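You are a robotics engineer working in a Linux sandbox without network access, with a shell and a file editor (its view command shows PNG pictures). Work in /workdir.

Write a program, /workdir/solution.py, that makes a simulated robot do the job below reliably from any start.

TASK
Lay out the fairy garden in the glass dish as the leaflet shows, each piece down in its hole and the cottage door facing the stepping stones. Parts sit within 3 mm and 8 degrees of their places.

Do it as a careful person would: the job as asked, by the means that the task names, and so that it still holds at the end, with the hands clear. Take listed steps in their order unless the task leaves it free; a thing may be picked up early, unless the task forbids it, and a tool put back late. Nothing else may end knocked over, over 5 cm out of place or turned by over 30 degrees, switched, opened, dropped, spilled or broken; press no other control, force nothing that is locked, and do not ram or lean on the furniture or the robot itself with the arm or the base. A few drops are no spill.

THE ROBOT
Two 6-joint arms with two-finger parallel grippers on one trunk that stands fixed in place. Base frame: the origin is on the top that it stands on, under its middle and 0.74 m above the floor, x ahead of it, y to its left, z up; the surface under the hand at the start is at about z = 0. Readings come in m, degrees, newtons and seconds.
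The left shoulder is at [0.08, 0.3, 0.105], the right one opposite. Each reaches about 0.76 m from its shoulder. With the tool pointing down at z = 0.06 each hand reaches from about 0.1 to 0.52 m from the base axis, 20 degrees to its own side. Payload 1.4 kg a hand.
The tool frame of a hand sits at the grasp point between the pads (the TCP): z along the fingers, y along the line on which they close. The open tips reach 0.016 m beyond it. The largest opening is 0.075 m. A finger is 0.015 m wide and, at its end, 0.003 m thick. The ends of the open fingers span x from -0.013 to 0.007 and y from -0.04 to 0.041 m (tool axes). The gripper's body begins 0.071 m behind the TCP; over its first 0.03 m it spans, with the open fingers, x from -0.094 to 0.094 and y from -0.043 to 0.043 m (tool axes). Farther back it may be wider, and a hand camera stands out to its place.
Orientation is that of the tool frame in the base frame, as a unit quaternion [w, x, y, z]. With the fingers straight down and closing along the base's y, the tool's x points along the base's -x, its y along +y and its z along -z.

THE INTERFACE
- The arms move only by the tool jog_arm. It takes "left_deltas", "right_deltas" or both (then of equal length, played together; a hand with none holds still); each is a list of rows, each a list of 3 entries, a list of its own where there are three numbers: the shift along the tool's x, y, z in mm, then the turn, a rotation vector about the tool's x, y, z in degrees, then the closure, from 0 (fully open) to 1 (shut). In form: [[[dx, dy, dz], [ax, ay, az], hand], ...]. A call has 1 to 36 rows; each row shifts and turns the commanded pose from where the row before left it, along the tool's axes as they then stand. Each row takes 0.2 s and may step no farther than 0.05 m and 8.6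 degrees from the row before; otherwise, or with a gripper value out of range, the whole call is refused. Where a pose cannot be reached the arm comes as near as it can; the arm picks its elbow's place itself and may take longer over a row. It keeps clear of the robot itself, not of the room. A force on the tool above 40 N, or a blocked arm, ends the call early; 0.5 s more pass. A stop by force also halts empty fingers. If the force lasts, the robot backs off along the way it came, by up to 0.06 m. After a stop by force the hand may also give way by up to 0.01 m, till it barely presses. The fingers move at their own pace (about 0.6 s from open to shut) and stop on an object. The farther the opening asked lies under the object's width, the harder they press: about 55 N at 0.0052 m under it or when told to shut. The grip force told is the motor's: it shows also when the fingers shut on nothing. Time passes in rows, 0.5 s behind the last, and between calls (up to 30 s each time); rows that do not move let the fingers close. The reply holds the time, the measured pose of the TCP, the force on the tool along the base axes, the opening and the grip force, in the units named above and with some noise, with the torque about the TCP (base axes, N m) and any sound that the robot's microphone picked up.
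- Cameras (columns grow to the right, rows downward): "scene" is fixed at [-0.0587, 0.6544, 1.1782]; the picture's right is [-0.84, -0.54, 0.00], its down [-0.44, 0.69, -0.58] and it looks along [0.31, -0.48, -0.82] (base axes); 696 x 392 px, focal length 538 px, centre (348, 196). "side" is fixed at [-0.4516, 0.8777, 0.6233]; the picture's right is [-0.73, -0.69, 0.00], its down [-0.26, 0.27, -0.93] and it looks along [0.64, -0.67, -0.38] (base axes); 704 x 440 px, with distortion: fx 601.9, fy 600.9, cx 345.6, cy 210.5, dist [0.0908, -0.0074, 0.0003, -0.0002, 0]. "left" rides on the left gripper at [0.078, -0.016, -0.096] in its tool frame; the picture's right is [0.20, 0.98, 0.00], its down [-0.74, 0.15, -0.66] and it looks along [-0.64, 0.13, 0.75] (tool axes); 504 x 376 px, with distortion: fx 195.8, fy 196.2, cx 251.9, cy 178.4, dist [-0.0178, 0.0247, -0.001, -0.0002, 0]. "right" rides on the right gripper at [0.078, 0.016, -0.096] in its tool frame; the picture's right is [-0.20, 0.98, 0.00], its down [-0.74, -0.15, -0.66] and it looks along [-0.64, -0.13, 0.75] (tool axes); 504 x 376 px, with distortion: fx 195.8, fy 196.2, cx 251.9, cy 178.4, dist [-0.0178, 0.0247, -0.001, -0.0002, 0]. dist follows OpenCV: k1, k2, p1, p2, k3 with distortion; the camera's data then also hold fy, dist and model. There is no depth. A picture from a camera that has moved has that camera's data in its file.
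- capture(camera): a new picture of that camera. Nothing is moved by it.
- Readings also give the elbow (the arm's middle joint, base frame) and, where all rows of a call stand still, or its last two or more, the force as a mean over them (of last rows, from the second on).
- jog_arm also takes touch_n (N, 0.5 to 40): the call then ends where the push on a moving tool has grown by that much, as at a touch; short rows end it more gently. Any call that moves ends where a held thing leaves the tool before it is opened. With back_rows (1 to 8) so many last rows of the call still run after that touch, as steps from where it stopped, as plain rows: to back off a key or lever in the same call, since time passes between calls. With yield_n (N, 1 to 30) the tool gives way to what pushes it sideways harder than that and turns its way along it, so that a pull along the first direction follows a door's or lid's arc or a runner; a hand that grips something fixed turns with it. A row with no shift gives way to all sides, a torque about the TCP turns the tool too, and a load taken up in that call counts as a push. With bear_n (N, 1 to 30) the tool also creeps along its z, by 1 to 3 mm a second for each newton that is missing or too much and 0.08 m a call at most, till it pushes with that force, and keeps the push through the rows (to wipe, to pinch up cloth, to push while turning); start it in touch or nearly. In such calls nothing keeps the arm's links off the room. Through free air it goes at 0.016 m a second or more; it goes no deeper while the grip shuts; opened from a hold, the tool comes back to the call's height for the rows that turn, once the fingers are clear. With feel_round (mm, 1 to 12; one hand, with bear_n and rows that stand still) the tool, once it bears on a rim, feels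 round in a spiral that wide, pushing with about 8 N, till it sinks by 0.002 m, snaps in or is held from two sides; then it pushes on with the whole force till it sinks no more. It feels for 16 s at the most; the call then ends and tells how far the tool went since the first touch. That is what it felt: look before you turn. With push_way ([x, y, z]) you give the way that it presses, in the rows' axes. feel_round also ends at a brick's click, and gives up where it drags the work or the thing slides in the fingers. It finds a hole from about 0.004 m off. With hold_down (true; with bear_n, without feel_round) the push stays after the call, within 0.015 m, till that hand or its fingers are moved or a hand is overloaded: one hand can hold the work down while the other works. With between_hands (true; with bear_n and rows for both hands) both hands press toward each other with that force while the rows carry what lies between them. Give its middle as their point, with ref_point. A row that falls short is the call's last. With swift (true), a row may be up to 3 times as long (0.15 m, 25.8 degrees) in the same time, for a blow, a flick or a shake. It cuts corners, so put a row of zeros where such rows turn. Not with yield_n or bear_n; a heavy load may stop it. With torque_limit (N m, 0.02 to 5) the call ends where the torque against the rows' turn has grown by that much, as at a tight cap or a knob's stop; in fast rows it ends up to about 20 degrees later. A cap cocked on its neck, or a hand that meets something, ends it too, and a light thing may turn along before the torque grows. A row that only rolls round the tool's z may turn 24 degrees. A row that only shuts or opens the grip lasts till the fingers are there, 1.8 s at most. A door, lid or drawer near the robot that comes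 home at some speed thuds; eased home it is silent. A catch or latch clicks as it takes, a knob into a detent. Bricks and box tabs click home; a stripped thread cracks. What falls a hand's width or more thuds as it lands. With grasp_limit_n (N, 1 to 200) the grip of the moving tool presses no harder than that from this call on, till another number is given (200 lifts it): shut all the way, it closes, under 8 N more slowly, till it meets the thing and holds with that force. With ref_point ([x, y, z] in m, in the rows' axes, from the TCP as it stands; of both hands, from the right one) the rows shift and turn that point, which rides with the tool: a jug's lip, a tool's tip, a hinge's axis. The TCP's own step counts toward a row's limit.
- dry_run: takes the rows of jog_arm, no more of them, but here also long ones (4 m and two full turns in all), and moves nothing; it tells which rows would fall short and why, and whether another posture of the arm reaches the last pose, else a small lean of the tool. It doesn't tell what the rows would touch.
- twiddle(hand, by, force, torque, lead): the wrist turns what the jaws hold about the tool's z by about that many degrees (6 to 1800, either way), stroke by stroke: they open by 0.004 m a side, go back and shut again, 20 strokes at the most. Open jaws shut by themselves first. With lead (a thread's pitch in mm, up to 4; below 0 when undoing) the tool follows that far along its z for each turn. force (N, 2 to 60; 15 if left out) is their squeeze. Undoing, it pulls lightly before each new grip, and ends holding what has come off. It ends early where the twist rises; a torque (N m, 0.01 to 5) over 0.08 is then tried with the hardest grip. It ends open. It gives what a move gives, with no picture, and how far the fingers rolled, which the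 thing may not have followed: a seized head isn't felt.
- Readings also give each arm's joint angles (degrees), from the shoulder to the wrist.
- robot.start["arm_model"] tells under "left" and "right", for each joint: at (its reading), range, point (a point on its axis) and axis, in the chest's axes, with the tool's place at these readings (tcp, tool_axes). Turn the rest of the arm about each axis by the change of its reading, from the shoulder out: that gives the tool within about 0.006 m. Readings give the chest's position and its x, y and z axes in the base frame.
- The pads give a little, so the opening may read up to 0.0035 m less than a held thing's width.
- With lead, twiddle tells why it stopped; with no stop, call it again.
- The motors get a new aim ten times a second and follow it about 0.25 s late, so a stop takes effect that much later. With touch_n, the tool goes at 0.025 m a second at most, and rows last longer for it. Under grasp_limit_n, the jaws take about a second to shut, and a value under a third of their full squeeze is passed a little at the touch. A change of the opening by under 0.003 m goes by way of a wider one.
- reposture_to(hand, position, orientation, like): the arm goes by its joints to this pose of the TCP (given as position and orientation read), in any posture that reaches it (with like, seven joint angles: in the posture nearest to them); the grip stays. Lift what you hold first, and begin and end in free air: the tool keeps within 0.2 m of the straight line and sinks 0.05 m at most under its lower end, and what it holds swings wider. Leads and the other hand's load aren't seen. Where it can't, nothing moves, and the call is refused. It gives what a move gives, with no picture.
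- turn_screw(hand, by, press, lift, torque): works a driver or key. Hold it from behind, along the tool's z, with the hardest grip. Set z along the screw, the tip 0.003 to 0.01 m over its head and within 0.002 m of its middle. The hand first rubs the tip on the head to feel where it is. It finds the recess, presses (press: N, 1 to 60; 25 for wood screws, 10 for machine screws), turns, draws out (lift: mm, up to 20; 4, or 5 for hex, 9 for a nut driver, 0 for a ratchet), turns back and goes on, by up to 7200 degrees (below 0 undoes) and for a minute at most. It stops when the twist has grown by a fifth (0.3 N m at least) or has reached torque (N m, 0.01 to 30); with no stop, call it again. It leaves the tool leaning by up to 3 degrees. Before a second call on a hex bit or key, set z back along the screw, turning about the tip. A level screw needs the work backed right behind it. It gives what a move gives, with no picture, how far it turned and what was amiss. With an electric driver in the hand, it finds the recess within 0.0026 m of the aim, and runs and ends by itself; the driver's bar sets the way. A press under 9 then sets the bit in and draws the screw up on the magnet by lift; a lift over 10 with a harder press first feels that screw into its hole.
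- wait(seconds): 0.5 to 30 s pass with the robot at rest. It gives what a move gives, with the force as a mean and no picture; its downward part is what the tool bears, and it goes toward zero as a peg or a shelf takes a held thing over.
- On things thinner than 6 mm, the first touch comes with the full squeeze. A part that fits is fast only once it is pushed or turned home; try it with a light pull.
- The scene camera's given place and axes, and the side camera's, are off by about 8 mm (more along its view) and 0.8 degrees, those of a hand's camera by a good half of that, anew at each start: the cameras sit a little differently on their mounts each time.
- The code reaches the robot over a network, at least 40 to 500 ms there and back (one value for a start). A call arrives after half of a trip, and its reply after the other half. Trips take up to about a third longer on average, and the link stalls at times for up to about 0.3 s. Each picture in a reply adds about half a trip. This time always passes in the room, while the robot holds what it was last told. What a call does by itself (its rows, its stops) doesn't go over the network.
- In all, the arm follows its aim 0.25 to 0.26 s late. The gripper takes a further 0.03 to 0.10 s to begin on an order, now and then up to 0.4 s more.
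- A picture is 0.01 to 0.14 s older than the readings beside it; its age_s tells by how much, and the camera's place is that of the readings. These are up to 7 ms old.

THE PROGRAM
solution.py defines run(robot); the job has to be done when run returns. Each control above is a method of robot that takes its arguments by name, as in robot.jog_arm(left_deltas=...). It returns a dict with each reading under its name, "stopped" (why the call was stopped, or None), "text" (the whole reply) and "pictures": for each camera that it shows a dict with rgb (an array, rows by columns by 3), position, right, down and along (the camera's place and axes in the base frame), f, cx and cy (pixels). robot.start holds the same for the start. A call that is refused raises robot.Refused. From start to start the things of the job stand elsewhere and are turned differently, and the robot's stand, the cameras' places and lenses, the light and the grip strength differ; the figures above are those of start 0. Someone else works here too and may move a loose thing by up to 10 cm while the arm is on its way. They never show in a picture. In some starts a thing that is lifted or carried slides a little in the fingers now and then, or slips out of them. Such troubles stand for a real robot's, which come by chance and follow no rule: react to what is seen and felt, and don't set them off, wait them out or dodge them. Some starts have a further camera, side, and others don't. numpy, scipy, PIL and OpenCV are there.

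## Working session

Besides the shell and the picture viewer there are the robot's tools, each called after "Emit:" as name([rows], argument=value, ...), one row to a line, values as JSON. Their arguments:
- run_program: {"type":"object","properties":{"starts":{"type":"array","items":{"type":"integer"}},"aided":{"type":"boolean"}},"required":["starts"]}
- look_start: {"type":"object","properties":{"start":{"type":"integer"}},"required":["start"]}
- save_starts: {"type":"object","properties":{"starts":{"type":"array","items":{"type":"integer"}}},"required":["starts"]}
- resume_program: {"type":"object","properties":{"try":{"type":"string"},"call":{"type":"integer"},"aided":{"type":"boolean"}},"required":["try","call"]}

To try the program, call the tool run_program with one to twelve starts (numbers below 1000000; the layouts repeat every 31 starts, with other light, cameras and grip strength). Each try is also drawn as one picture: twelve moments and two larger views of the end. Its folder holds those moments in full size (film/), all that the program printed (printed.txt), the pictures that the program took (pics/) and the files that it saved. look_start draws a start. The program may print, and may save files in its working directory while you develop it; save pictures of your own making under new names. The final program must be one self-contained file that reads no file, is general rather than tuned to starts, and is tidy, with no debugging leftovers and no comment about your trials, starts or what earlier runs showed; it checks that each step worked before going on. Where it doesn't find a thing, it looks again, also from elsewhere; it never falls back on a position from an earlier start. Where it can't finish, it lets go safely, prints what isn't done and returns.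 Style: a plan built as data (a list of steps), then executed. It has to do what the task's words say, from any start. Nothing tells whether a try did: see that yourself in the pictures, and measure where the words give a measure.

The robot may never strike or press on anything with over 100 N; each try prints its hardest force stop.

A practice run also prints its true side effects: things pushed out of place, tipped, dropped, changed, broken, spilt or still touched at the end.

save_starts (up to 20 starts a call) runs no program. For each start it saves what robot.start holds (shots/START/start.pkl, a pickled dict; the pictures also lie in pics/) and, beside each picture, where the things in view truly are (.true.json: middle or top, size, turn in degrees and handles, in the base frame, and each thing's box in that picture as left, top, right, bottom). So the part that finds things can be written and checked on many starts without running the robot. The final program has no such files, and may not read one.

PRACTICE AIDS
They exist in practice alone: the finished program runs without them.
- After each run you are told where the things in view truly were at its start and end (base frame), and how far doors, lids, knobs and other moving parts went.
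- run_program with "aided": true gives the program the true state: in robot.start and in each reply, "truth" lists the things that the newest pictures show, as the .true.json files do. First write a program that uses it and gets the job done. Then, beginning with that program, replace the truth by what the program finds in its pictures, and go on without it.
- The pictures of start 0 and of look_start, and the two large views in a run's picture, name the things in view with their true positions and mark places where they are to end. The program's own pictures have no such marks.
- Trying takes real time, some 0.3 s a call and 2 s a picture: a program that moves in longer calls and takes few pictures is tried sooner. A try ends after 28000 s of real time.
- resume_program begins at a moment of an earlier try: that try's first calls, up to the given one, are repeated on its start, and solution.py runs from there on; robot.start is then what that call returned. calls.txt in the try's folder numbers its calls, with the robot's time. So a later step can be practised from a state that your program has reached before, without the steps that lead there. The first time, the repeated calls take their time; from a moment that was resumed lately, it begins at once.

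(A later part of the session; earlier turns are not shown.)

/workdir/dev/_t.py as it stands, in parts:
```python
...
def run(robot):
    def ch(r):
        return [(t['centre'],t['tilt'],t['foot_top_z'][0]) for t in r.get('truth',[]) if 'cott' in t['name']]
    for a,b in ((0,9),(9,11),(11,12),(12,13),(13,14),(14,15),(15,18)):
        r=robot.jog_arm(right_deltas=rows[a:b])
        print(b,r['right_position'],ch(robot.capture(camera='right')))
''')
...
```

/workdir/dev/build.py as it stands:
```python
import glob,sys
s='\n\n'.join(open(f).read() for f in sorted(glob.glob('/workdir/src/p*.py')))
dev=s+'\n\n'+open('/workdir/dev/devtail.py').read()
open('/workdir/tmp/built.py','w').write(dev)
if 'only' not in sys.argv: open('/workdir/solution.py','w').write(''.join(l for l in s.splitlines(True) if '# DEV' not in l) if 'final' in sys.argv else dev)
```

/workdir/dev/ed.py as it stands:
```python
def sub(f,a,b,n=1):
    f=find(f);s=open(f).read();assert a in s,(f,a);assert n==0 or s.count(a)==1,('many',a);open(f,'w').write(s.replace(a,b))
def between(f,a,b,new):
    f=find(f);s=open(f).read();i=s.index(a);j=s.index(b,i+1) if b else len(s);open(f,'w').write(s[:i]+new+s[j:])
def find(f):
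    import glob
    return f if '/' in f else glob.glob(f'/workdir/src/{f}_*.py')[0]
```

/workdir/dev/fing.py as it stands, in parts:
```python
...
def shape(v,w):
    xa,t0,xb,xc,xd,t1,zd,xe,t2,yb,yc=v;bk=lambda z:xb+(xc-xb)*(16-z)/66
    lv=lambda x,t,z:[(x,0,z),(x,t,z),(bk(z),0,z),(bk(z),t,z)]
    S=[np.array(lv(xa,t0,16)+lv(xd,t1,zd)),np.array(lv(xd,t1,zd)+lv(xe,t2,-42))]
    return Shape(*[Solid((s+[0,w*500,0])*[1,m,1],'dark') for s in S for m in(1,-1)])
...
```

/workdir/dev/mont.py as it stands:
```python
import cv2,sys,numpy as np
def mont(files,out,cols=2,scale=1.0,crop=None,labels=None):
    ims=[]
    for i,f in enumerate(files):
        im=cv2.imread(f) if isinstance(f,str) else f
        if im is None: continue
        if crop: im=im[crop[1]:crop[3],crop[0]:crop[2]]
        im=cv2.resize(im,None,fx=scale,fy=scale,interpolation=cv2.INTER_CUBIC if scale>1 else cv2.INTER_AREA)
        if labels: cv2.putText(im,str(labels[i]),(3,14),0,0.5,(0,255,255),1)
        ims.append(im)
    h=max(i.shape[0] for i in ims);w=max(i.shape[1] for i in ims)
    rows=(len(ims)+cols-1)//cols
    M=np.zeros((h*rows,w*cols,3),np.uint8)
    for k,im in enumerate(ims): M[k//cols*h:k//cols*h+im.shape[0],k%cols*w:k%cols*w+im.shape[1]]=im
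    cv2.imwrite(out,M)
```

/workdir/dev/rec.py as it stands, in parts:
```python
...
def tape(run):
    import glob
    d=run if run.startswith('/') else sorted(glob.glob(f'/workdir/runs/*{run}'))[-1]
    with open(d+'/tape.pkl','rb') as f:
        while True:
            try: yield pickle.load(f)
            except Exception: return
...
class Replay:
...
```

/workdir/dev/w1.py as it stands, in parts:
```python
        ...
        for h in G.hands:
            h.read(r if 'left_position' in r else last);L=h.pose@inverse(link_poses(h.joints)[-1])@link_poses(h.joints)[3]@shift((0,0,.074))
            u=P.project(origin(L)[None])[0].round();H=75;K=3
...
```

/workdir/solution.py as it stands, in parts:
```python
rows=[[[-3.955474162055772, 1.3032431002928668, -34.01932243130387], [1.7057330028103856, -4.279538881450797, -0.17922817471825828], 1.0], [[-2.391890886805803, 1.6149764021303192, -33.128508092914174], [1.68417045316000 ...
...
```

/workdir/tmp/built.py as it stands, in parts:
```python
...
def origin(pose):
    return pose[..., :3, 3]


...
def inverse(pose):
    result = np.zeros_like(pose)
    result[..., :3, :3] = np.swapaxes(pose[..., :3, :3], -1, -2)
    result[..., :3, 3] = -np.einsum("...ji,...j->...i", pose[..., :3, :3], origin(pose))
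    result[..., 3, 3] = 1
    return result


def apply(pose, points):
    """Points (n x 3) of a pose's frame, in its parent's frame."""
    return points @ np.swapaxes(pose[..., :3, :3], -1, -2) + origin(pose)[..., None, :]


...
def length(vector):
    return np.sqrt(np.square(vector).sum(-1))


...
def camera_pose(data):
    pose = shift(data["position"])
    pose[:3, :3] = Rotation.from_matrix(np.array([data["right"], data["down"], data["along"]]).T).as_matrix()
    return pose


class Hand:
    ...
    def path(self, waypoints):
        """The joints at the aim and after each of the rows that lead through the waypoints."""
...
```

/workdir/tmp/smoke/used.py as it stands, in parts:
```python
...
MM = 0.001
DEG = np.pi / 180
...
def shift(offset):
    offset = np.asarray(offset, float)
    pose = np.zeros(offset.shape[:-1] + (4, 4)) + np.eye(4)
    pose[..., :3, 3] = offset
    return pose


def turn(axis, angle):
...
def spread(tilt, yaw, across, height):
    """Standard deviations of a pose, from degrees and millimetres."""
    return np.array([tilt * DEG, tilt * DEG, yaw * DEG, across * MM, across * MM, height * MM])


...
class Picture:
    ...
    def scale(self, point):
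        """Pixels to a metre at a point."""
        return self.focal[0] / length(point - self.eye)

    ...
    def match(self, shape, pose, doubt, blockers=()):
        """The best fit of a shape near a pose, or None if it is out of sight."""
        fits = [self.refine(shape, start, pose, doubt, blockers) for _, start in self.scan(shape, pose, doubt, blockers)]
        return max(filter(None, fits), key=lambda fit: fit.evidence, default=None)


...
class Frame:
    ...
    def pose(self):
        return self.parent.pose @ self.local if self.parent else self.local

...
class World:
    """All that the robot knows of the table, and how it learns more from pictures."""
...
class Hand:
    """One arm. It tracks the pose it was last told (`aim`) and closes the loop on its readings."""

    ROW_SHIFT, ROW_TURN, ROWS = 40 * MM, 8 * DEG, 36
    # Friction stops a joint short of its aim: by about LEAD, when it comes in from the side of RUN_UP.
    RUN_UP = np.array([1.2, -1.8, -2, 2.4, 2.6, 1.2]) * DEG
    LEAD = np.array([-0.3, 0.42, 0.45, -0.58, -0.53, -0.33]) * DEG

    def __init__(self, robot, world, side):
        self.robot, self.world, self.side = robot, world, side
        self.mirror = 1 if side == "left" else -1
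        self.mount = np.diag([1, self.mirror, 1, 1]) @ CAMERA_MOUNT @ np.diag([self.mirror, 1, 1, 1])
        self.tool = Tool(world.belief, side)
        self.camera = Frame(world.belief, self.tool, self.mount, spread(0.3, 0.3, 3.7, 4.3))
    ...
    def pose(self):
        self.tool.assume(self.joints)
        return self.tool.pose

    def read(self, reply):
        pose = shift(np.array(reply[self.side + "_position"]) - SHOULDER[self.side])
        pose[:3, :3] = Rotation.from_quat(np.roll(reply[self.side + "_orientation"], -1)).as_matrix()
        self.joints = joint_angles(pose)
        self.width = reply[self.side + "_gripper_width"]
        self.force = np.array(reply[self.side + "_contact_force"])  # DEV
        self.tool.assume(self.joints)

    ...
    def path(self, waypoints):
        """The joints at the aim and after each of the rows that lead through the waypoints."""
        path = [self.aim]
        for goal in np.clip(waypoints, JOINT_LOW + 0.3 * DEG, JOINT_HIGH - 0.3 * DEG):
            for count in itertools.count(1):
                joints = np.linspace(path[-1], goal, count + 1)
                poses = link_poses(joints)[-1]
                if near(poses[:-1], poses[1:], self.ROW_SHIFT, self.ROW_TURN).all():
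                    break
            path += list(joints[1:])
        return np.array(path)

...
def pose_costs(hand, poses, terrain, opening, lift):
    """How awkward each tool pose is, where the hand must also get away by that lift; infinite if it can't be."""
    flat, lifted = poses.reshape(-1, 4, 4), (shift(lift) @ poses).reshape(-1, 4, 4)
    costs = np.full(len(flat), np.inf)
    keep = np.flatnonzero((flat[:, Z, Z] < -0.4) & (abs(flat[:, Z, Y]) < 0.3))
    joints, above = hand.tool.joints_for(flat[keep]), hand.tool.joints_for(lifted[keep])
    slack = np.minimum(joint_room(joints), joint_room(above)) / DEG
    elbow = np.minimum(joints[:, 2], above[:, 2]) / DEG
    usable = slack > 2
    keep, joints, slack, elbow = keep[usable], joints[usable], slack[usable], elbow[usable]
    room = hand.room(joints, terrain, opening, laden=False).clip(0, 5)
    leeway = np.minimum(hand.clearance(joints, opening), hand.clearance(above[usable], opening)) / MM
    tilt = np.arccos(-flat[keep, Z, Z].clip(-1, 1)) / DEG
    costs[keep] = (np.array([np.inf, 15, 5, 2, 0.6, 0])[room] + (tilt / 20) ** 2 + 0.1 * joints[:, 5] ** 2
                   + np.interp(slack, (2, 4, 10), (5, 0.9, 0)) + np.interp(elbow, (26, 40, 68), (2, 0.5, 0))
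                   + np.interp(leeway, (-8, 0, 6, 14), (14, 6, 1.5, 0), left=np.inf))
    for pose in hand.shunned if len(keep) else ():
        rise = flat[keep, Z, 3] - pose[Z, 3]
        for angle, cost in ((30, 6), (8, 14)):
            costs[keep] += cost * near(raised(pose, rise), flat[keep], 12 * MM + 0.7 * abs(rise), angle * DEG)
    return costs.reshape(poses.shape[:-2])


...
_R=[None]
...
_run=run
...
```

Emit:
resume_program(try="040_start193", call=203, aided=true)

```text
start 193: the program ran to its end; ended at 378 s after 14 calls; force stops 0; side effects: fg roof is still touched; picture: runs/041_start193/film.png
truly, at the start (base frame, m): planting dish middle [0.256, -0.056, 0.028], turned 153.0 degrees; stepping stone middle [0.258, 0.124, 0.008], turned 174.0 degrees; stepping stone middle [0.434, 0.124, 0.008], turned 10.0 degrees; toy pond middle [0.275, 0.187, 0.008], turned 5.0 degrees; moss plug middle [0.215, 0.28, 0.018], turned -8.0 degrees; toy cottage middle [0.182, -0.338, 0.021], turned -146.0 degrees; button fern middle [0.535, 0.259, 0.041], turned 171.0 degrees; button fern middle [0.371, 0.135, 0.041], turned -142.0 degrees; red toadstool middle [0.458, -0.203, 0.023], turned 71.0 degrees; red toadstool middle [0.486, -0.296, 0.023], turned -86.0 degrees; yellow toadstool middle [0.287, -0.509, 0.023], turned 85.0 degrees; picket fence middle [0.378, -0.374, 0.03], turned 5.0 degrees; picket fence middle [0.381, -0.409, 0.03], turned 5.0 degrees; cottage roof middle [0.53, -0.373, 0.021], turned 100.0 degrees; chimney pot middle [0.2, -0.229, 0.01], turned 64.0 degrees; ornament holder middle [0.373, -0.324, 0.01], turned -85.0 degrees
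truly, at the end (base frame, m): planting dish middle [0.256, -0.056, 0.028], turned 153.0 degrees; stepping stone middle [0.253, -0.054, 0.052], turned -29.0 degrees; stepping stone middle [0.276, -0.021, 0.052], turned -47.0 degrees; toy pond middle [0.198, 0.002, 0.052], turned 35.0 degrees; moss plug middle [0.215, 0.28, 0.018], turned -8.0 degrees; toy cottage middle [0.234, -0.1, 0.063], turned 154.0 degrees; button fern middle [0.535, 0.259, 0.041], turned 171.0 degrees; button fern middle [0.371, 0.135, 0.041], turned -142.0 degrees; red toadstool middle [0.458, -0.203, 0.023], turned 71.0 degrees; red toadstool middle [0.486, -0.296, 0.023], turned -86.0 degrees; yellow toadstool middle [0.287, -0.509, 0.023], turned 85.0 degrees; picket fence middle [0.378, -0.374, 0.03], turned 5.0 degrees; picket fence middle [0.381, -0.409, 0.03], turned 5.0 degrees; cottage roof middle [0.235, -0.104, 0.134], turned 154.0 degrees; chimney pot middle [0.2, -0.229, 0.01], turned 64.0 degrees; ornament holder middle [0.373, -0.324, 0.01], turned -85.0 degrees
9 [0.4297, -0.1817, 0.1472] [([0.234, -0.1, 0.063], 0, 0.042), ([0.372, -0.194, 0.088], 8, 0.063)]
11 [0.3643, -0.1478, 0.1443] [([0.234, -0.1, 0.063], 0, 0.042), ([0.349, -0.144, 0.129], 1, 0.107)]
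12 [0.3369, -0.1327, 0.1483] [([0.234, -0.1, 0.063], 0, 0.042), ([0.331, -0.122, 0.147], 2, 0.125)]
13 [0.3068, -0.1239, 0.1454] [([0.234, -0.1, 0.063], 0, 0.042), ([0.3, -0.111, 0.143], 1, 0.122)]
14 [0.2758, -0.1193, 0.1428] [([0.234, -0.1, 0.063], 0, 0.042), ([0.267, -0.105, 0.14], 1, 0.119)]
15 [0.2456, -0.1191, 0.1372] [([0.234, -0.1, 0.063], 0, 0.042), ([0.235, -0.104, 0.134], 1, 0.113)]
18 [0.2453, -0.1191, 0.137] [([0.234, -0.1, 0.063], 0, 0.042), ([0.235, -0.104, 0.134], 1, 0.113)]
```

```bash
cd /workdir/dev; cat > swing.py <<'E'
from rec import *
import numpy as np,glob,os
A=[]
for d in sorted(g for a in sys.argv[1:] for g in glob.glob(f'/workdir/runs/{a}*')):
    if not os.path.exists(d+'/tape.pkl'): continue
    prev=None;big=[]
    for i,(n,k,r) in enumerate(tape(d)):
        if n=='capture' and prev and 'left_position' in r:
            s,p=prev;e=np.linalg.norm(np.subtract(r[s+'_position'],p[s+'_position']))*1e3;A.append(e)
            if e>3: big.append(f"{i}{s[0]}:{e:.0f}(el{p[s+'_joint angles'][3]:.0f})")
        prev=(list(k)[0].split('_')[0],r) if n=='jog_arm' and not isinstance(r,str) else None
    if big: print(d[14:],*big)
print(len(A),np.percentile(A,[50,90,99,99.9]))
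E
python swing.py 036 039 040
```

```text
Traceback (most recent call last):
  File "/workdir/dev/swing.py", line 13, in <module>
    print(len(A),np.percentile(A,[50,90,99,99.9]))
                 ~~~~~~~~~~~~~^^^^^^^^^^^^^^^^^^^
IndexError: index -1 is out of bounds for axis 0 with size 0
```

```bash
cd /workdir/dev; cat > swing.py <<'E'
from core import *
from rec import *
import glob,os
A=[]
for d in sorted(g for a in sys.argv[1:] for g in glob.glob(f'/workdir/runs/{a}*')):
    if not os.path.exists(d+'/tape.pkl'): continue
    prev=None;big=[]
    for i,(n,k,r) in enumerate(tape(d)):
        if n=='capture' and prev and k['camera']==prev[0]:
            s,p=prev;mi=1 if s=='left' else -1;M=np.diag([1,mi,1,1])@CAMERA_MOUNT@np.diag([mi,1,1,1])
            e=length(origin(camera_pose(r['pictures'][s])@inverse(M))-p[s+'_position'])*1e3;A.append(e)
            if e>4: big.append(f"{i}{s[0]}:{e:.0f}(el{p[s+'_joint angles'][3]:.0f})")
        prev=(list(k)[0].split('_')[0],r) if n=='jog_arm' and not isinstance(r,str) else None
    if big: print(d[14:],*big[:12])
print(len(A),np.percentile(A,[50,90,99,99.9]))
E
python swing.py 036 039 040
```

```text
036_start94 945l:4(el104)
040_start193 191r:4(el34) 205r:31(el101)
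5050 [0.89 1.43 3.13 3.53]
```

```bash
cd /workdir; head -1 solution.py > tmp/rows.txt; cat tmp/rows.txt > solution.py; cat >> solution.py <<'E'
import numpy as np
from scipy.spatial.transform import Rotation as R
def inv(r): return [(-R.from_rotvec(r[1],degrees=True).inv().apply(r[0])).tolist(),[-x for x in r[1]],r[2]]
def run(robot):
    def J(r): return np.array(r['right_joint angles'])[[0,1,3,4,5,6]].round().astype(int).tolist()
    z=[[0,0,0],[0,0,0],1]
    print('rest',[J(robot.wait(seconds=.5)) for _ in range(3)])
    for n in (2,3,5,7,9,11):
        r=robot.jog_arm(right_deltas=rows[:n]);print(n,J(r),[J(robot.wait(seconds=s)) for s in (.5,.5,2)])
        for x in rows[:n][::-1]: robot.jog_arm(right_deltas=[inv(x)])
E
```

```text
(no output)
```

Emit:
resume_program(try="040_start193", call=203)

```text
start 193: the program ran to its end; ended at 458 s after 64 calls; force stops 0; side effects: fg roof is still touched; picture: runs/042_start193/film.png
truly, at the start (base frame, m): planting dish middle [0.256, -0.056, 0.028], turned 153.0 degrees; stepping stone middle [0.258, 0.124, 0.008], turned 174.0 degrees; stepping stone middle [0.434, 0.124, 0.008], turned 10.0 degrees; toy pond middle [0.275, 0.187, 0.008], turned 5.0 degrees; moss plug middle [0.215, 0.28, 0.018], turned -8.0 degrees; toy cottage middle [0.182, -0.338, 0.021], turned -146.0 degrees; button fern middle [0.535, 0.259, 0.041], turned 171.0 degrees; button fern middle [0.371, 0.135, 0.041], turned -142.0 degrees; red toadstool middle [0.458, -0.203, 0.023], turned 71.0 degrees; red toadstool middle [0.486, -0.296, 0.023], turned -86.0 degrees; yellow toadstool middle [0.287, -0.509, 0.023], turned 85.0 degrees; picket fence middle [0.378, -0.374, 0.03], turned 5.0 degrees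; picket fence middle [0.381, -0.409, 0.03], turned 5.0 degrees; cottage roof middle [0.53, -0.373, 0.021], turned 100.0 degrees; chimney pot middle [0.2, -0.229, 0.01], turned 64.0 degrees; ornament holder middle [0.373, -0.324, 0.01], turned -85.0 degrees
truly, at the end (base frame, m): planting dish middle [0.256, -0.056, 0.028], turned 153.0 degrees; stepping stone middle [0.253, -0.054, 0.052], turned -29.0 degrees; stepping stone middle [0.276, -0.021, 0.052], turned -47.0 degrees; toy pond middle [0.198, 0.002, 0.052], turned 35.0 degrees; moss plug middle [0.215, 0.28, 0.018], turned -8.0 degrees; toy cottage middle [0.234, -0.1, 0.063], turned 154.0 degrees; button fern middle [0.535, 0.259, 0.041], turned 171.0 degrees; button fern middle [0.371, 0.135, 0.041], turned -142.0 degrees; red toadstool middle [0.458, -0.203, 0.023], turned 71.0 degrees; red toadstool middle [0.486, -0.296, 0.023], turned -86.0 degrees; yellow toadstool middle [0.287, -0.509, 0.023], turned 85.0 degrees; picket fence middle [0.378, -0.374, 0.03], turned 5.0 degrees; picket fence middle [0.381, -0.409, 0.03], turned 5.0 degrees; cottage roof middle [0.539, -0.377, 0.067], turned 100.0 degrees; chimney pot middle [0.2, -0.229, 0.01], turned 64.0 degrees; ornament holder middle [0.373, -0.324, 0.01], turned -85.0 degrees
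rest [[-8, 62, 28, 85, 86, -18], [-8, 62, 28, 85, 86, -18], [-8, 62, 28, 85, 86, -18]]
2 [-8, 45, 43, 76, 86, -18] [[-8, 44, 43, 76, 86, -18], [-8, 44, 43, 76, 86, -18], [-8, 44, 43, 76, 86, -18]]
3 [-8, 45, 42, 76, 86, -18] [[-8, 44, 42, 76, 86, -18], [-8, 44, 42, 76, 86, -18], [-8, 44, 42, 76, 86, -18]]
5 [1, 37, 52, 73, 86, -19] [[1, 37, 53, 75, 86, -19], [1, 37, 53, 75, 86, -19], [1, 37, 53, 75, 86, -19]]
7 [10, 29, 63, 73, 86, -19] [[10, 29, 64, 74, 86, -19], [10, 29, 64, 74, 86, -19], [10, 29, 64, 74, 86, -19]]
9 [18, 22, 72, 73, 86, -20] [[18, 21, 73, 74, 86, -20], [18, 21, 73, 74, 86, -20], [18, 21, 73, 74, 86, -20]]
11 [27, 15, 82, 72, 86, -20] [[27, 15, 83, 73, 86, -20], [27, 15, 83, 73, 86, -20], [27, 15, 83, 73, 86, -20]]
```

```bash
cd /workdir; grep "find leaflet" runs/040_start193/out.txt | head -2; cat tmp/rows.txt > solution.py; cat >> solution.py <<'E'
import numpy as np
def run(robot):
    def ch(r):
        return r.get('time'),np.round(r['pictures']['right']['position'],3).tolist(),[(t['name'][:3],t['centre'],t['tilt']) for t in r.get('truth',[]) if 'roof' in t['name'] or 'red' in t['name']]
    r=robot.jog_arm(right_deltas=rows[:8]);print(r['time'],r['right_contact_force'])
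    for k in range(7): print(ch(robot.capture(camera='right')))
    r=robot.jog_arm(right_deltas=rows[8:9]);print(r['time'],r['right_contact_force'])
    for k in range(3): print(ch(robot.capture(camera='right')))
E
```

```text
66 find leaflet [(0.43, 1.14, 512, -46, 0, 0), (0.26, 0.65, 511, 42, 0, 0)]
66 find leaflet []
```

Emit:
resume_program(try="040_start193", call=203, aided=true)

```text
start 193: the program ran to its end; ended at 374 s after 12 calls; force stops 0; side effects: fg roof is still touched; picture: runs/043_start193/film.png
truly, at the start (base frame, m): planting dish middle [0.256, -0.056, 0.028], turned 153.0 degrees; stepping stone middle [0.258, 0.124, 0.008], turned 174.0 degrees; stepping stone middle [0.434, 0.124, 0.008], turned 10.0 degrees; toy pond middle [0.275, 0.187, 0.008], turned 5.0 degrees; moss plug middle [0.215, 0.28, 0.018], turned -8.0 degrees; toy cottage middle [0.182, -0.338, 0.021], turned -146.0 degrees; button fern middle [0.535, 0.259, 0.041], turned 171.0 degrees; button fern middle [0.371, 0.135, 0.041], turned -142.0 degrees; red toadstool middle [0.458, -0.203, 0.023], turned 71.0 degrees; red toadstool middle [0.486, -0.296, 0.023], turned -86.0 degrees; yellow toadstool middle [0.287, -0.509, 0.023], turned 85.0 degrees; picket fence middle [0.378, -0.374, 0.03], turned 5.0 degrees; picket fence middle [0.381, -0.409, 0.03], turned 5.0 degrees; cottage roof middle [0.53, -0.373, 0.021], turned 100.0 degrees; chimney pot middle [0.2, -0.229, 0.01], turned 64.0 degrees; ornament holder middle [0.373, -0.324, 0.01], turned -85.0 degrees
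truly, at the end (base frame, m): planting dish middle [0.256, -0.056, 0.028], turned 153.0 degrees; stepping stone middle [0.253, -0.054, 0.052], turned -29.0 degrees; stepping stone middle [0.276, -0.021, 0.052], turned -47.0 degrees; toy pond middle [0.198, 0.002, 0.052], turned 35.0 degrees; moss plug middle [0.215, 0.28, 0.018], turned -8.0 degrees; toy cottage middle [0.234, -0.1, 0.063], turned 154.0 degrees; button fern middle [0.535, 0.259, 0.041], turned 171.0 degrees; button fern middle [0.371, 0.135, 0.041], turned -142.0 degrees; red toadstool middle [0.458, -0.203, 0.023], turned 71.0 degrees; red toadstool middle [0.486, -0.296, 0.023], turned -86.0 degrees; yellow toadstool middle [0.287, -0.509, 0.023], turned 85.0 degrees; picket fence middle [0.378, -0.374, 0.03], turned 5.0 degrees; picket fence middle [0.381, -0.409, 0.03], turned 5.0 degrees; cottage roof middle [0.418, -0.176, 0.144], turned 127.0 degrees; chimney pot middle [0.2, -0.229, 0.01], turned 64.0 degrees; ornament holder middle [0.373, -0.324, 0.01], turned -85.0 degrees
366.1 [2.8, 0.2, 0.7]
(None, [0.355, -0.248, 0.216], [('red', [0.458, -0.203, 0.023], 0), ('red', [0.486, -0.296, 0.023], 0), ('cot', [0.398, -0.216, 0.089], 6)])
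(None, [0.354, -0.248, 0.218], [('red', [0.458, -0.203, 0.023], 0), ('red', [0.486, -0.296, 0.023], 0), ('cot', [0.414, -0.212, 0.108], 2)])
(None, [0.354, -0.248, 0.218], [('red', [0.458, -0.203, 0.023], 0), ('red', [0.486, -0.296, 0.023], 0), ('cot', [0.427, -0.208, 0.122], 1)])
(None, [0.354, -0.248, 0.218], [('red', [0.458, -0.203, 0.023], 0), ('red', [0.486, -0.296, 0.023], 0), ('cot', [0.439, -0.205, 0.137], 4)])
(None, [0.355, -0.248, 0.22], [('red', [0.458, -0.203, 0.023], 0), ('red', [0.486, -0.296, 0.023], 0), ('cot', [0.443, -0.204, 0.143], 5)])
(None, [0.355, -0.248, 0.22], [('red', [0.458, -0.203, 0.023], 0), ('red', [0.486, -0.296, 0.023], 0), ('cot', [0.443, -0.204, 0.143], 5)])
(None, [0.355, -0.248, 0.22], [('red', [0.458, -0.203, 0.023], 0), ('red', [0.486, -0.296, 0.023], 0), ('cot', [0.443, -0.204, 0.143], 5)])
371.6 [-2.5, -1.2, -2.0]
(None, [0.335, -0.228, 0.223], [('red', [0.458, -0.203, 0.023], 0), ('red', [0.486, -0.296, 0.023], 0), ('cot', [0.418, -0.176, 0.144], 4)])
(None, [0.335, -0.228, 0.223], [('red', [0.458, -0.203, 0.023], 0), ('red', [0.486, -0.296, 0.023], 0), ('cot', [0.418, -0.176, 0.144], 4)])
(None, [0.335, -0.228, 0.223], [('red', [0.458, -0.203, 0.023], 0), ('red', [0.486, -0.296, 0.023], 0), ('cot', [0.418, -0.176, 0.144], 4)])
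```

```bash
cd /workdir; cat tmp/rows.txt > solution.py; cat >> solution.py <<'E'
import numpy as np
from scipy.spatial.transform import Rotation as R
def inv(r): return [(-R.from_rotvec(r[1],degrees=True).inv().apply(r[0])).tolist(),[-x for x in r[1]],r[2]]
def run(robot):
    def T(): return np.array([t['centre'] for t in robot.capture(camera='right')['truth'] if 'roof' in t['name']][0])*1000
    def go(name,rr):
        r=robot.jog_arm(right_deltas=rr);a=T();robot.wait(seconds=4);b=T();print(name,r['time'],b,a-b,r['right_joint angles'][3])
    for n in (2,3,5,8,8):
        go(n,rows[:n]);go('back',[inv(x) for x in rows[:n][::-1]])
    go('0-2',rows[:2]);go('2-8',rows[2:8])
E
```

```text
(no output)
```

Emit:
resume_program(try="040_start193", call=203, aided=true)

```text
start 193: the program ran to its end; ended at 461 s after 48 calls; force stops 0; side effects: fg roof is still touched; picture: runs/044_start193/film.png
truly, at the start (base frame, m): planting dish middle [0.256, -0.056, 0.028], turned 153.0 degrees; stepping stone middle [0.258, 0.124, 0.008], turned 174.0 degrees; stepping stone middle [0.434, 0.124, 0.008], turned 10.0 degrees; toy pond middle [0.275, 0.187, 0.008], turned 5.0 degrees; moss plug middle [0.215, 0.28, 0.018], turned -8.0 degrees; toy cottage middle [0.182, -0.338, 0.021], turned -146.0 degrees; button fern middle [0.535, 0.259, 0.041], turned 171.0 degrees; button fern middle [0.371, 0.135, 0.041], turned -142.0 degrees; red toadstool middle [0.458, -0.203, 0.023], turned 71.0 degrees; red toadstool middle [0.486, -0.296, 0.023], turned -86.0 degrees; yellow toadstool middle [0.287, -0.509, 0.023], turned 85.0 degrees; picket fence middle [0.378, -0.374, 0.03], turned 5.0 degrees; picket fence middle [0.381, -0.409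, 0.03], turned 5.0 degrees; cottage roof middle [0.53, -0.373, 0.021], turned 100.0 degrees; chimney pot middle [0.2, -0.229, 0.01], turned 64.0 degrees; ornament holder middle [0.373, -0.324, 0.01], turned -85.0 degrees
truly, at the end (base frame, m): planting dish middle [0.256, -0.056, 0.028], turned 153.0 degrees; stepping stone middle [0.253, -0.054, 0.052], turned -29.0 degrees; stepping stone middle [0.276, -0.021, 0.052], turned -47.0 degrees; toy pond middle [0.198, 0.002, 0.052], turned 35.0 degrees; moss plug middle [0.215, 0.28, 0.018], turned -8.0 degrees; toy cottage middle [0.234, -0.1, 0.063], turned 154.0 degrees; button fern middle [0.535, 0.259, 0.041], turned 171.0 degrees; button fern middle [0.371, 0.135, 0.041], turned -142.0 degrees; red toadstool middle [0.458, -0.203, 0.023], turned 71.0 degrees; red toadstool middle [0.486, -0.296, 0.023], turned -86.0 degrees; yellow toadstool middle [0.287, -0.509, 0.023], turned 85.0 degrees; picket fence middle [0.378, -0.374, 0.03], turned 5.0 degrees; picket fence middle [0.381, -0.409, 0.03], turned 5.0 degrees; cottage roof middle [0.452, -0.201, 0.133], turned 123.0 degrees; chimney pot middle [0.2, -0.229, 0.01], turned 64.0 degrees; ornament holder middle [0.373, -0.324, 0.01], turned -85.0 degrees
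2 364.9 [ 524. -374.  125.] [-25.   4. -36.] 42.1
back 372.3 [ 516. -373.   32.] [23. -4. 33.] 30.1
3 380.0 [ 524. -374.  124.] [-22.   3. -36.] 42.8
back 387.6 [ 517. -373.   32.] [21. -4. 33.] 31.2
5 395.5 [ 503. -303.  133.] [-31.   0. -45.] 51.0
back 403.5 [ 515. -375.   45.] [32. -5. 26.] 26.0
8 412.7 [ 448. -202.  146.] [-42. -11. -52.] 68.3
back 421.3 [ 512. -369.   29.] [60. -9. 58.] 18.0
8 430.4 [ 452. -203.  149.] [-87. -22. -99.] 70.0
back 439.2 [ 525. -370.   36.] [53. -8. 57.] 18.0
0-2 446.5 [ 539. -372.  125.] [-54.   9. -52.] 41.3
2-8 454.6 [ 452. -201.  133.] [-2.  0. -2.] 68.6
```

```bash
cd /workdir; sed -n '/the arm/,$p' src/p1*.py | head -75; sed -n '/^class Linkage/,$p' src/p4*.py
```

```text
the places of the things together with the errors of the arms and cameras, so each picture
also calibrates the robot. PLAN, at the end of the file, lists the steps.
"""
import itertools
from collections import namedtuple
from functools import cached_property, lru_cache

import cv2
import numpy as np
from scipy.linalg import block_diag
from scipy.spatial import ConvexHull
from scipy.spatial.transform import Rotation

MM = 0.001
DEG = np.pi / 180
X, Y, Z = range(3)
UP = np.array([0.0, 0.0, 1.0])


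# ----------------------------------------------------------------------------- geometry
# Poses are 4x4 matrices; most helpers also take stacks of them. A small change of a pose
# is six numbers: a turn about its own origin, then a shift, both in its parent's axes.

def shift(offset):
    offset = np.asarray(offset, float)
    pose = np.zeros(offset.shape[:-1] + (4, 4)) + np.eye(4)
    pose[..., :3, 3] = offset
    return pose


def turn(axis, angle):
    angle = np.asarray(angle, float)
    i, j = (axis + 1) % 3, (axis + 2) % 3
    pose = np.zeros(angle.shape + (4, 4)) + np.eye(4)
    pose[..., i, i] = pose[..., j, j] = np.cos(angle)
    pose[..., j, i] = np.sin(angle)
    pose[..., i, j] = -pose[..., j, i]
    return pose


def origin(pose):
    return pose[..., :3, 3]


def raised(pose, height, line=UP):
    return shift(np.multiply.outer(height, line)) @ pose


def inverse(pose):
    result = np.zeros_like(pose)
    result[..., :3, :3] = np.swapaxes(pose[..., :3, :3], -1, -2)
    result[..., :3, 3] = -np.einsum("...ji,...j->...i", pose[..., :3, :3], origin(pose))
    result[..., 3, 3] = 1
    return result


def apply(pose, points):
    """Points (n x 3) of a pose's frame, in its parent's frame."""
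    return points @ np.swapaxes(pose[..., :3, :3], -1, -2) + origin(pose)[..., None, :]


def nudged(pose, step):
    step = np.asarray(step, float)
    result = shift(origin(pose) + step[..., 3:])
    result[..., :3, :3] = Rotation.from_rotvec(step[..., :3]).as_matrix() @ pose[..., :3, :3]
    return result


def change(start, end):
    """The step that nudges one pose into another."""
    rotation = Rotation.from_matrix(end[..., :3, :3] @ np.swapaxes(start[..., :3, :3], -1, -2))
    return np.concatenate([rotation.as_rotvec(), origin(end) - origin(start)], -1)


def near(pose, other, distance, angle):
class Linkage(Frame):
    """An arm's joints, whose errors are an offset and a sag under weight for each."""

    def __init__(self, belief, base):
        self.errors = np.r_[np.zeros(6), 0, 0.08, 0.12, 0.3, 0.6, 0.15] * DEG
        offsets, sags = (0.7, 0.8, 0.8, 2.5, 2.5, 2.5), (0, 0.05, 0.1, 0.3, 0.3, 0.2)
        super().__init__(belief, base, np.eye(4), np.r_[offsets, sags] * DEG)
        self.assume(np.zeros(6))

    def bias(self, joints):
        return self.errors[:6] + self.errors[6:] * gravity_torques(joints)

    def assume(self, joints):
        self.joints, self.torques = joints, gravity_torques(joints)
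        self.absorb(0)

    def absorb(self, step):
        self.errors += step
        *self.links, self.local = link_poses(self.joints + self.errors[:6] + self.errors[6:] * self.torques)

    def twists(self):
        base = self.parent.pose
        axes = np.array([adjoint(base @ link)[:, axis] for link, axis in zip(self.links, JOINT_AXES)]).T
        return np.c_[axes, axes * self.torques]


class Tool(Frame):
    """Where a hand truly is. Its own error is the play that the arm's model leaves over."""

    PLAY = spread(0.15, 0.17, 0.65, 0.5)

    def __init__(self, belief, side):
        self.base = Frame(belief, None, shift(SHOULDER[side]), spread(0.8, 0.4, 8, 4))
        self.linkage = Linkage(belief, self.base)
        palm = Frame(belief, self.linkage, shift((0.9 * MM, 0, -2.7 * MM)), spread(0.15, 0.15, 0.5, 0.8))
        super().__init__(belief, palm, np.eye(4), self.PLAY)

    def assume(self, joints):
        """Set the joint readings. The farther they moved, the less is known of the play."""
        moved = abs(joints - self.linkage.joints).max()
        if moved > 0:
            keep = 0.8 * np.exp(-moved / (25 * DEG)) if moved > 0.12 * DEG else 1
            self.local = nudged(np.eye(4), keep * change(np.eye(4), self.local))
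            self.loosen(self.PLAY * np.sqrt(1 - keep ** 2), keep)
            self.linkage.assume(joints)

    def age(self):
        """Trust the calibration a little less, so that new pictures count for more than old ones."""
        self.base.loosen(spread(0.05, 0.02, 0.2, 0.3))

    def pose_at(self, joints):
        return self.base.pose @ link_poses(joints + self.linkage.bias(joints))[-1] @ self.parent.local @ self.local

    def joints_for(self, pose):
        """The joint readings at which the hand truly has this pose."""
        true = joint_angles(inverse(self.base.pose) @ pose @ inverse(self.parent.local @ self.local))
        return true - self.linkage.bias(true - self.linkage.errors[:6])
```

```bash
cd /workdir; sed -n '100,163p' src/p1*.py; cd dev; cat > _t.py <<'E'
from rec import *
import numpy as np,glob
for d in sorted(glob.glob('/workdir/runs/039*')+glob.glob('/workdir/runs/040*')):
    e=np.array([min(r['left_joint angles'][3],r['right_joint angles'][3]) for n,k,r in tape(d) if n=='jog_arm'])
    print(d[23:],e.min(),(e<34).sum(),end='; ')
E
python _t.py
```

```text
def spread(tilt, yaw, across, height):
    """Standard deviations of a pose, from degrees and millimetres."""
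    return np.array([tilt * DEG, tilt * DEG, yaw * DEG, across * MM, across * MM, height * MM])


def grid(*axes):
    """Every combination of the given values, one to a row."""
    return np.stack(np.meshgrid(*axes, indexing="ij"), -1).reshape(-1, len(axes)).astype(float)


# --------------------------------------------------------------------------- kinematics

SHOULDER = {"left": np.array([0.06, 0.3, 0.105]), "right": np.array([0.06, -0.3, 0.105])}
JOINT_AXES = (Z, Y, Y, Y, X, Z)
JOINT_STEPS = shift([(0, 0, 0), (0.02, 0, 0), (0, 0, 0.264), (-0.06, 0, 0.245), (0, 0, 0.074), (0, 0, 0)])
WRIST_TO_TOOL = np.array([0.044, 0, 0.1663])
JOINT_LOW = np.array([-148, -88, 24, -88, -88, -118]) * DEG
JOINT_HIGH = np.array([148, 118, 175, 88, 88, 118]) * DEG
LINK_MASSES = np.array([0, 1.3, 1.0, 0.45, 0.4, 0.7])
LINK_CENTRES = shift([(0, 0, 0), (0, 0, 0.13), (-0.05, 0, 0.12), (-0.04, 0, 0.06), (0, 0, 0.01), (0.015, 0, 0.08)])


def link_poses(joints):
    """Poses of the six links and of the tool, from the shoulder."""
    poses, pose = [], np.eye(4)
    for k, axis in enumerate(JOINT_AXES):
        pose = pose @ JOINT_STEPS[k] @ turn(axis, joints[..., k])
        poses.append(pose)
    return poses + [pose @ shift(WRIST_TO_TOOL)]


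def joint_angles(tool):
    """Joint angles for a tool pose given from the shoulder. Where it is too far, the elbow is just past its limit."""
    wrist = origin(tool) - tool[..., :3, :3] @ WRIST_TO_TOOL
    swing = np.arctan2(wrist[..., Y], wrist[..., X])
    local = turn(Z, -swing) @ tool
    lean = -np.arcsin(np.clip(local[..., Y, Z], -1, 1))
    pitch = np.arctan2(local[..., X, Z], local[..., Z, Z]) % (2 * np.pi)
    rest = turn(X, -lean) @ turn(Y, -pitch) @ local
    roll = np.arctan2(rest[..., Y, X], rest[..., X, X])
    out = length(wrist[..., :2]) - 0.02 - 0.074 * np.sin(pitch)
    up = wrist[..., Z] - 0.074 * np.cos(pitch)
    upper, fore = 0.264, np.hypot(0.245, 0.06)
    cosine = (out ** 2 + up ** 2 - upper ** 2 - fore ** 2) / (2 * upper * fore)
    bend = np.arccos(np.clip(cosine, -1, np.cos(10 * DEG)))
    lift = np.arctan2(out, up) - np.arctan2(fore * np.sin(bend), upper + fore * np.cos(bend))
    elbow = bend + np.arctan2(0.06, 0.245)
    return np.stack([swing, lift, elbow, pitch - lift - elbow, lean, roll], -1)


def gravity_torques(joints):
    links = link_poses(joints)
    torques, mass, moment = [], 0.0, 0.0
    for k in reversed(range(6)):
        mass += LINK_MASSES[k]
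        moment = moment + LINK_MASSES[k] * origin(links[k] @ LINK_CENTRES[k])
        lever, axis = moment - mass * origin(links[k]), links[k][..., :3, JOINT_AXES[k]]
        torques.append(9.8 * (lever[..., X] * axis[..., Y] - lever[..., Y] * axis[..., X]))
    return np.stack(torques[::-1], -1)


def joint_room(joints):
    """How far the tightest joint is from its limit; negative where out of reach."""
    return np.minimum(joints - JOINT_LOW, JOINT_HIGH - joints).min(-1)
125 22.3 8; 137 42.0 0; 138 36.5 0; 141 38.1 0; 143 30.4 2; 146 39.1 0; 150 34.2 0; 152 30.6 1; 154 39.1 0; 156 22.8 21; 160 42.8 0; 161 23.3 1; 146 38.0 0; 186 37.5 0; 188 37.7 0; 189 38.3 0; 190 22.6 11; 193 23.3 3; 194 38.0 0; 195 40.1 0; 196 35.5 0; 197 33.6 1; 198 36.7 0; 201 29.4 2; 
```

```bash
cd /workdir/dev; cat > _e.py <<'E'
from ed import *
sub('p1','''def joint_room(joints):''','''def stretch(joints):
    """How much more the elbow must turn to move the hand outwards than it must when bent square."""
    return 1 / np.sin(np.clip(joints[..., 2] - STRAIGHT, 8 * DEG, 90 * DEG))


def joint_room(joints):''')
sub('p1','''    elbow = bend + np.arctan2(0.06, 0.245)
''','''    elbow = bend + STRAIGHT
''')
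sub('p1','''LINK_MASSES =''','''STRAIGHT = np.arctan2(0.06, 0.245)  # the elbow's angle at full reach
LINK_MASSES =''')
sub('p6','''    ROW_SHIFT, ROW_TURN, ROWS = 40 * MM, 8 * DEG, 36
''','''    ROW_SHIFT, ROW_TURN, ROWS = 40 * MM, 8 * DEG, 36
    ROW_STRETCH = 0.12  # an arm that is nearly straight strays far from its readings unless it bends slowly
''')
sub('p6','''            path += list(joints[1:])
''','''            for start, end in itertools.pairwise(joints):
                path += list(np.linspace(start, end, 2 + int(abs(stretch(end) - stretch(start)) / self.ROW_STRETCH))[1:])
''')
sub('p7','np.interp(elbow, (26, 40, 68), (2, 0.5, 0))','np.interp(elbow, (26, 36, 45, 68), (5, 1.5, 0.5, 0))')
E
python _e.py; cd ..; python dev/build.py; grep -h "slipped out" runs/0*/out.txt | sort | uniq -c; cd dev; cat > _t.py <<'E'
from at import *
np.set_printoptions(precision=2,suppress=True)
for run,stop in (('040_start193',645),('039_start146',380),('039_start150',260)):
    m=sys.modules['used']=types.ModuleType('used');exec(compile(open(f'/workdir/runs/{run}/used.py').read(),'used','exec'),m.__dict__)
    R=Replay(run,stop);m._R[0]=R;so=sys.stdout;f=m.World.check_facing;out=[]
    def w(p,c,bl):
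        D=np.diag(spread(1.5,1.5,1.5,1.5)**2);C=shift(c.shape.centre)
        F=[p.match(c.shape,c.pose@C@turn(a,np.pi*k)@inverse(C),D,bl) for a,k in ((0,0),(0,1),(1,1),(2,1))]
        out.append(f"{R.n} t{c.tilt/DEG:.0f} s{p.scale(c.centre):.0f} "+' '.join(f'{x.score*100:.0f}/{x.evidence*10:.0f}' if x else '-' for x in F));return f(p,c,bl)
    m.World.check_facing=staticmethod(w)
    try:
        with contextlib.redirect_stdout(io.StringIO()): m._run(R)
    except End: pass
    print(run,' | '.join(out))
E
python _t.py
```

```text
      1 Setback with the stone: the left arm stopped: the stone slipped out.
      5 Setback: the cottage slipped out of the fingers.
      1 Setback: the pond slipped out of the fingers.
      1 Setback: the stone slipped out of the fingers.
Still running in the background as job /tmp/bash_jobs.1000/86ac0703ab97 (pid 14251).
```

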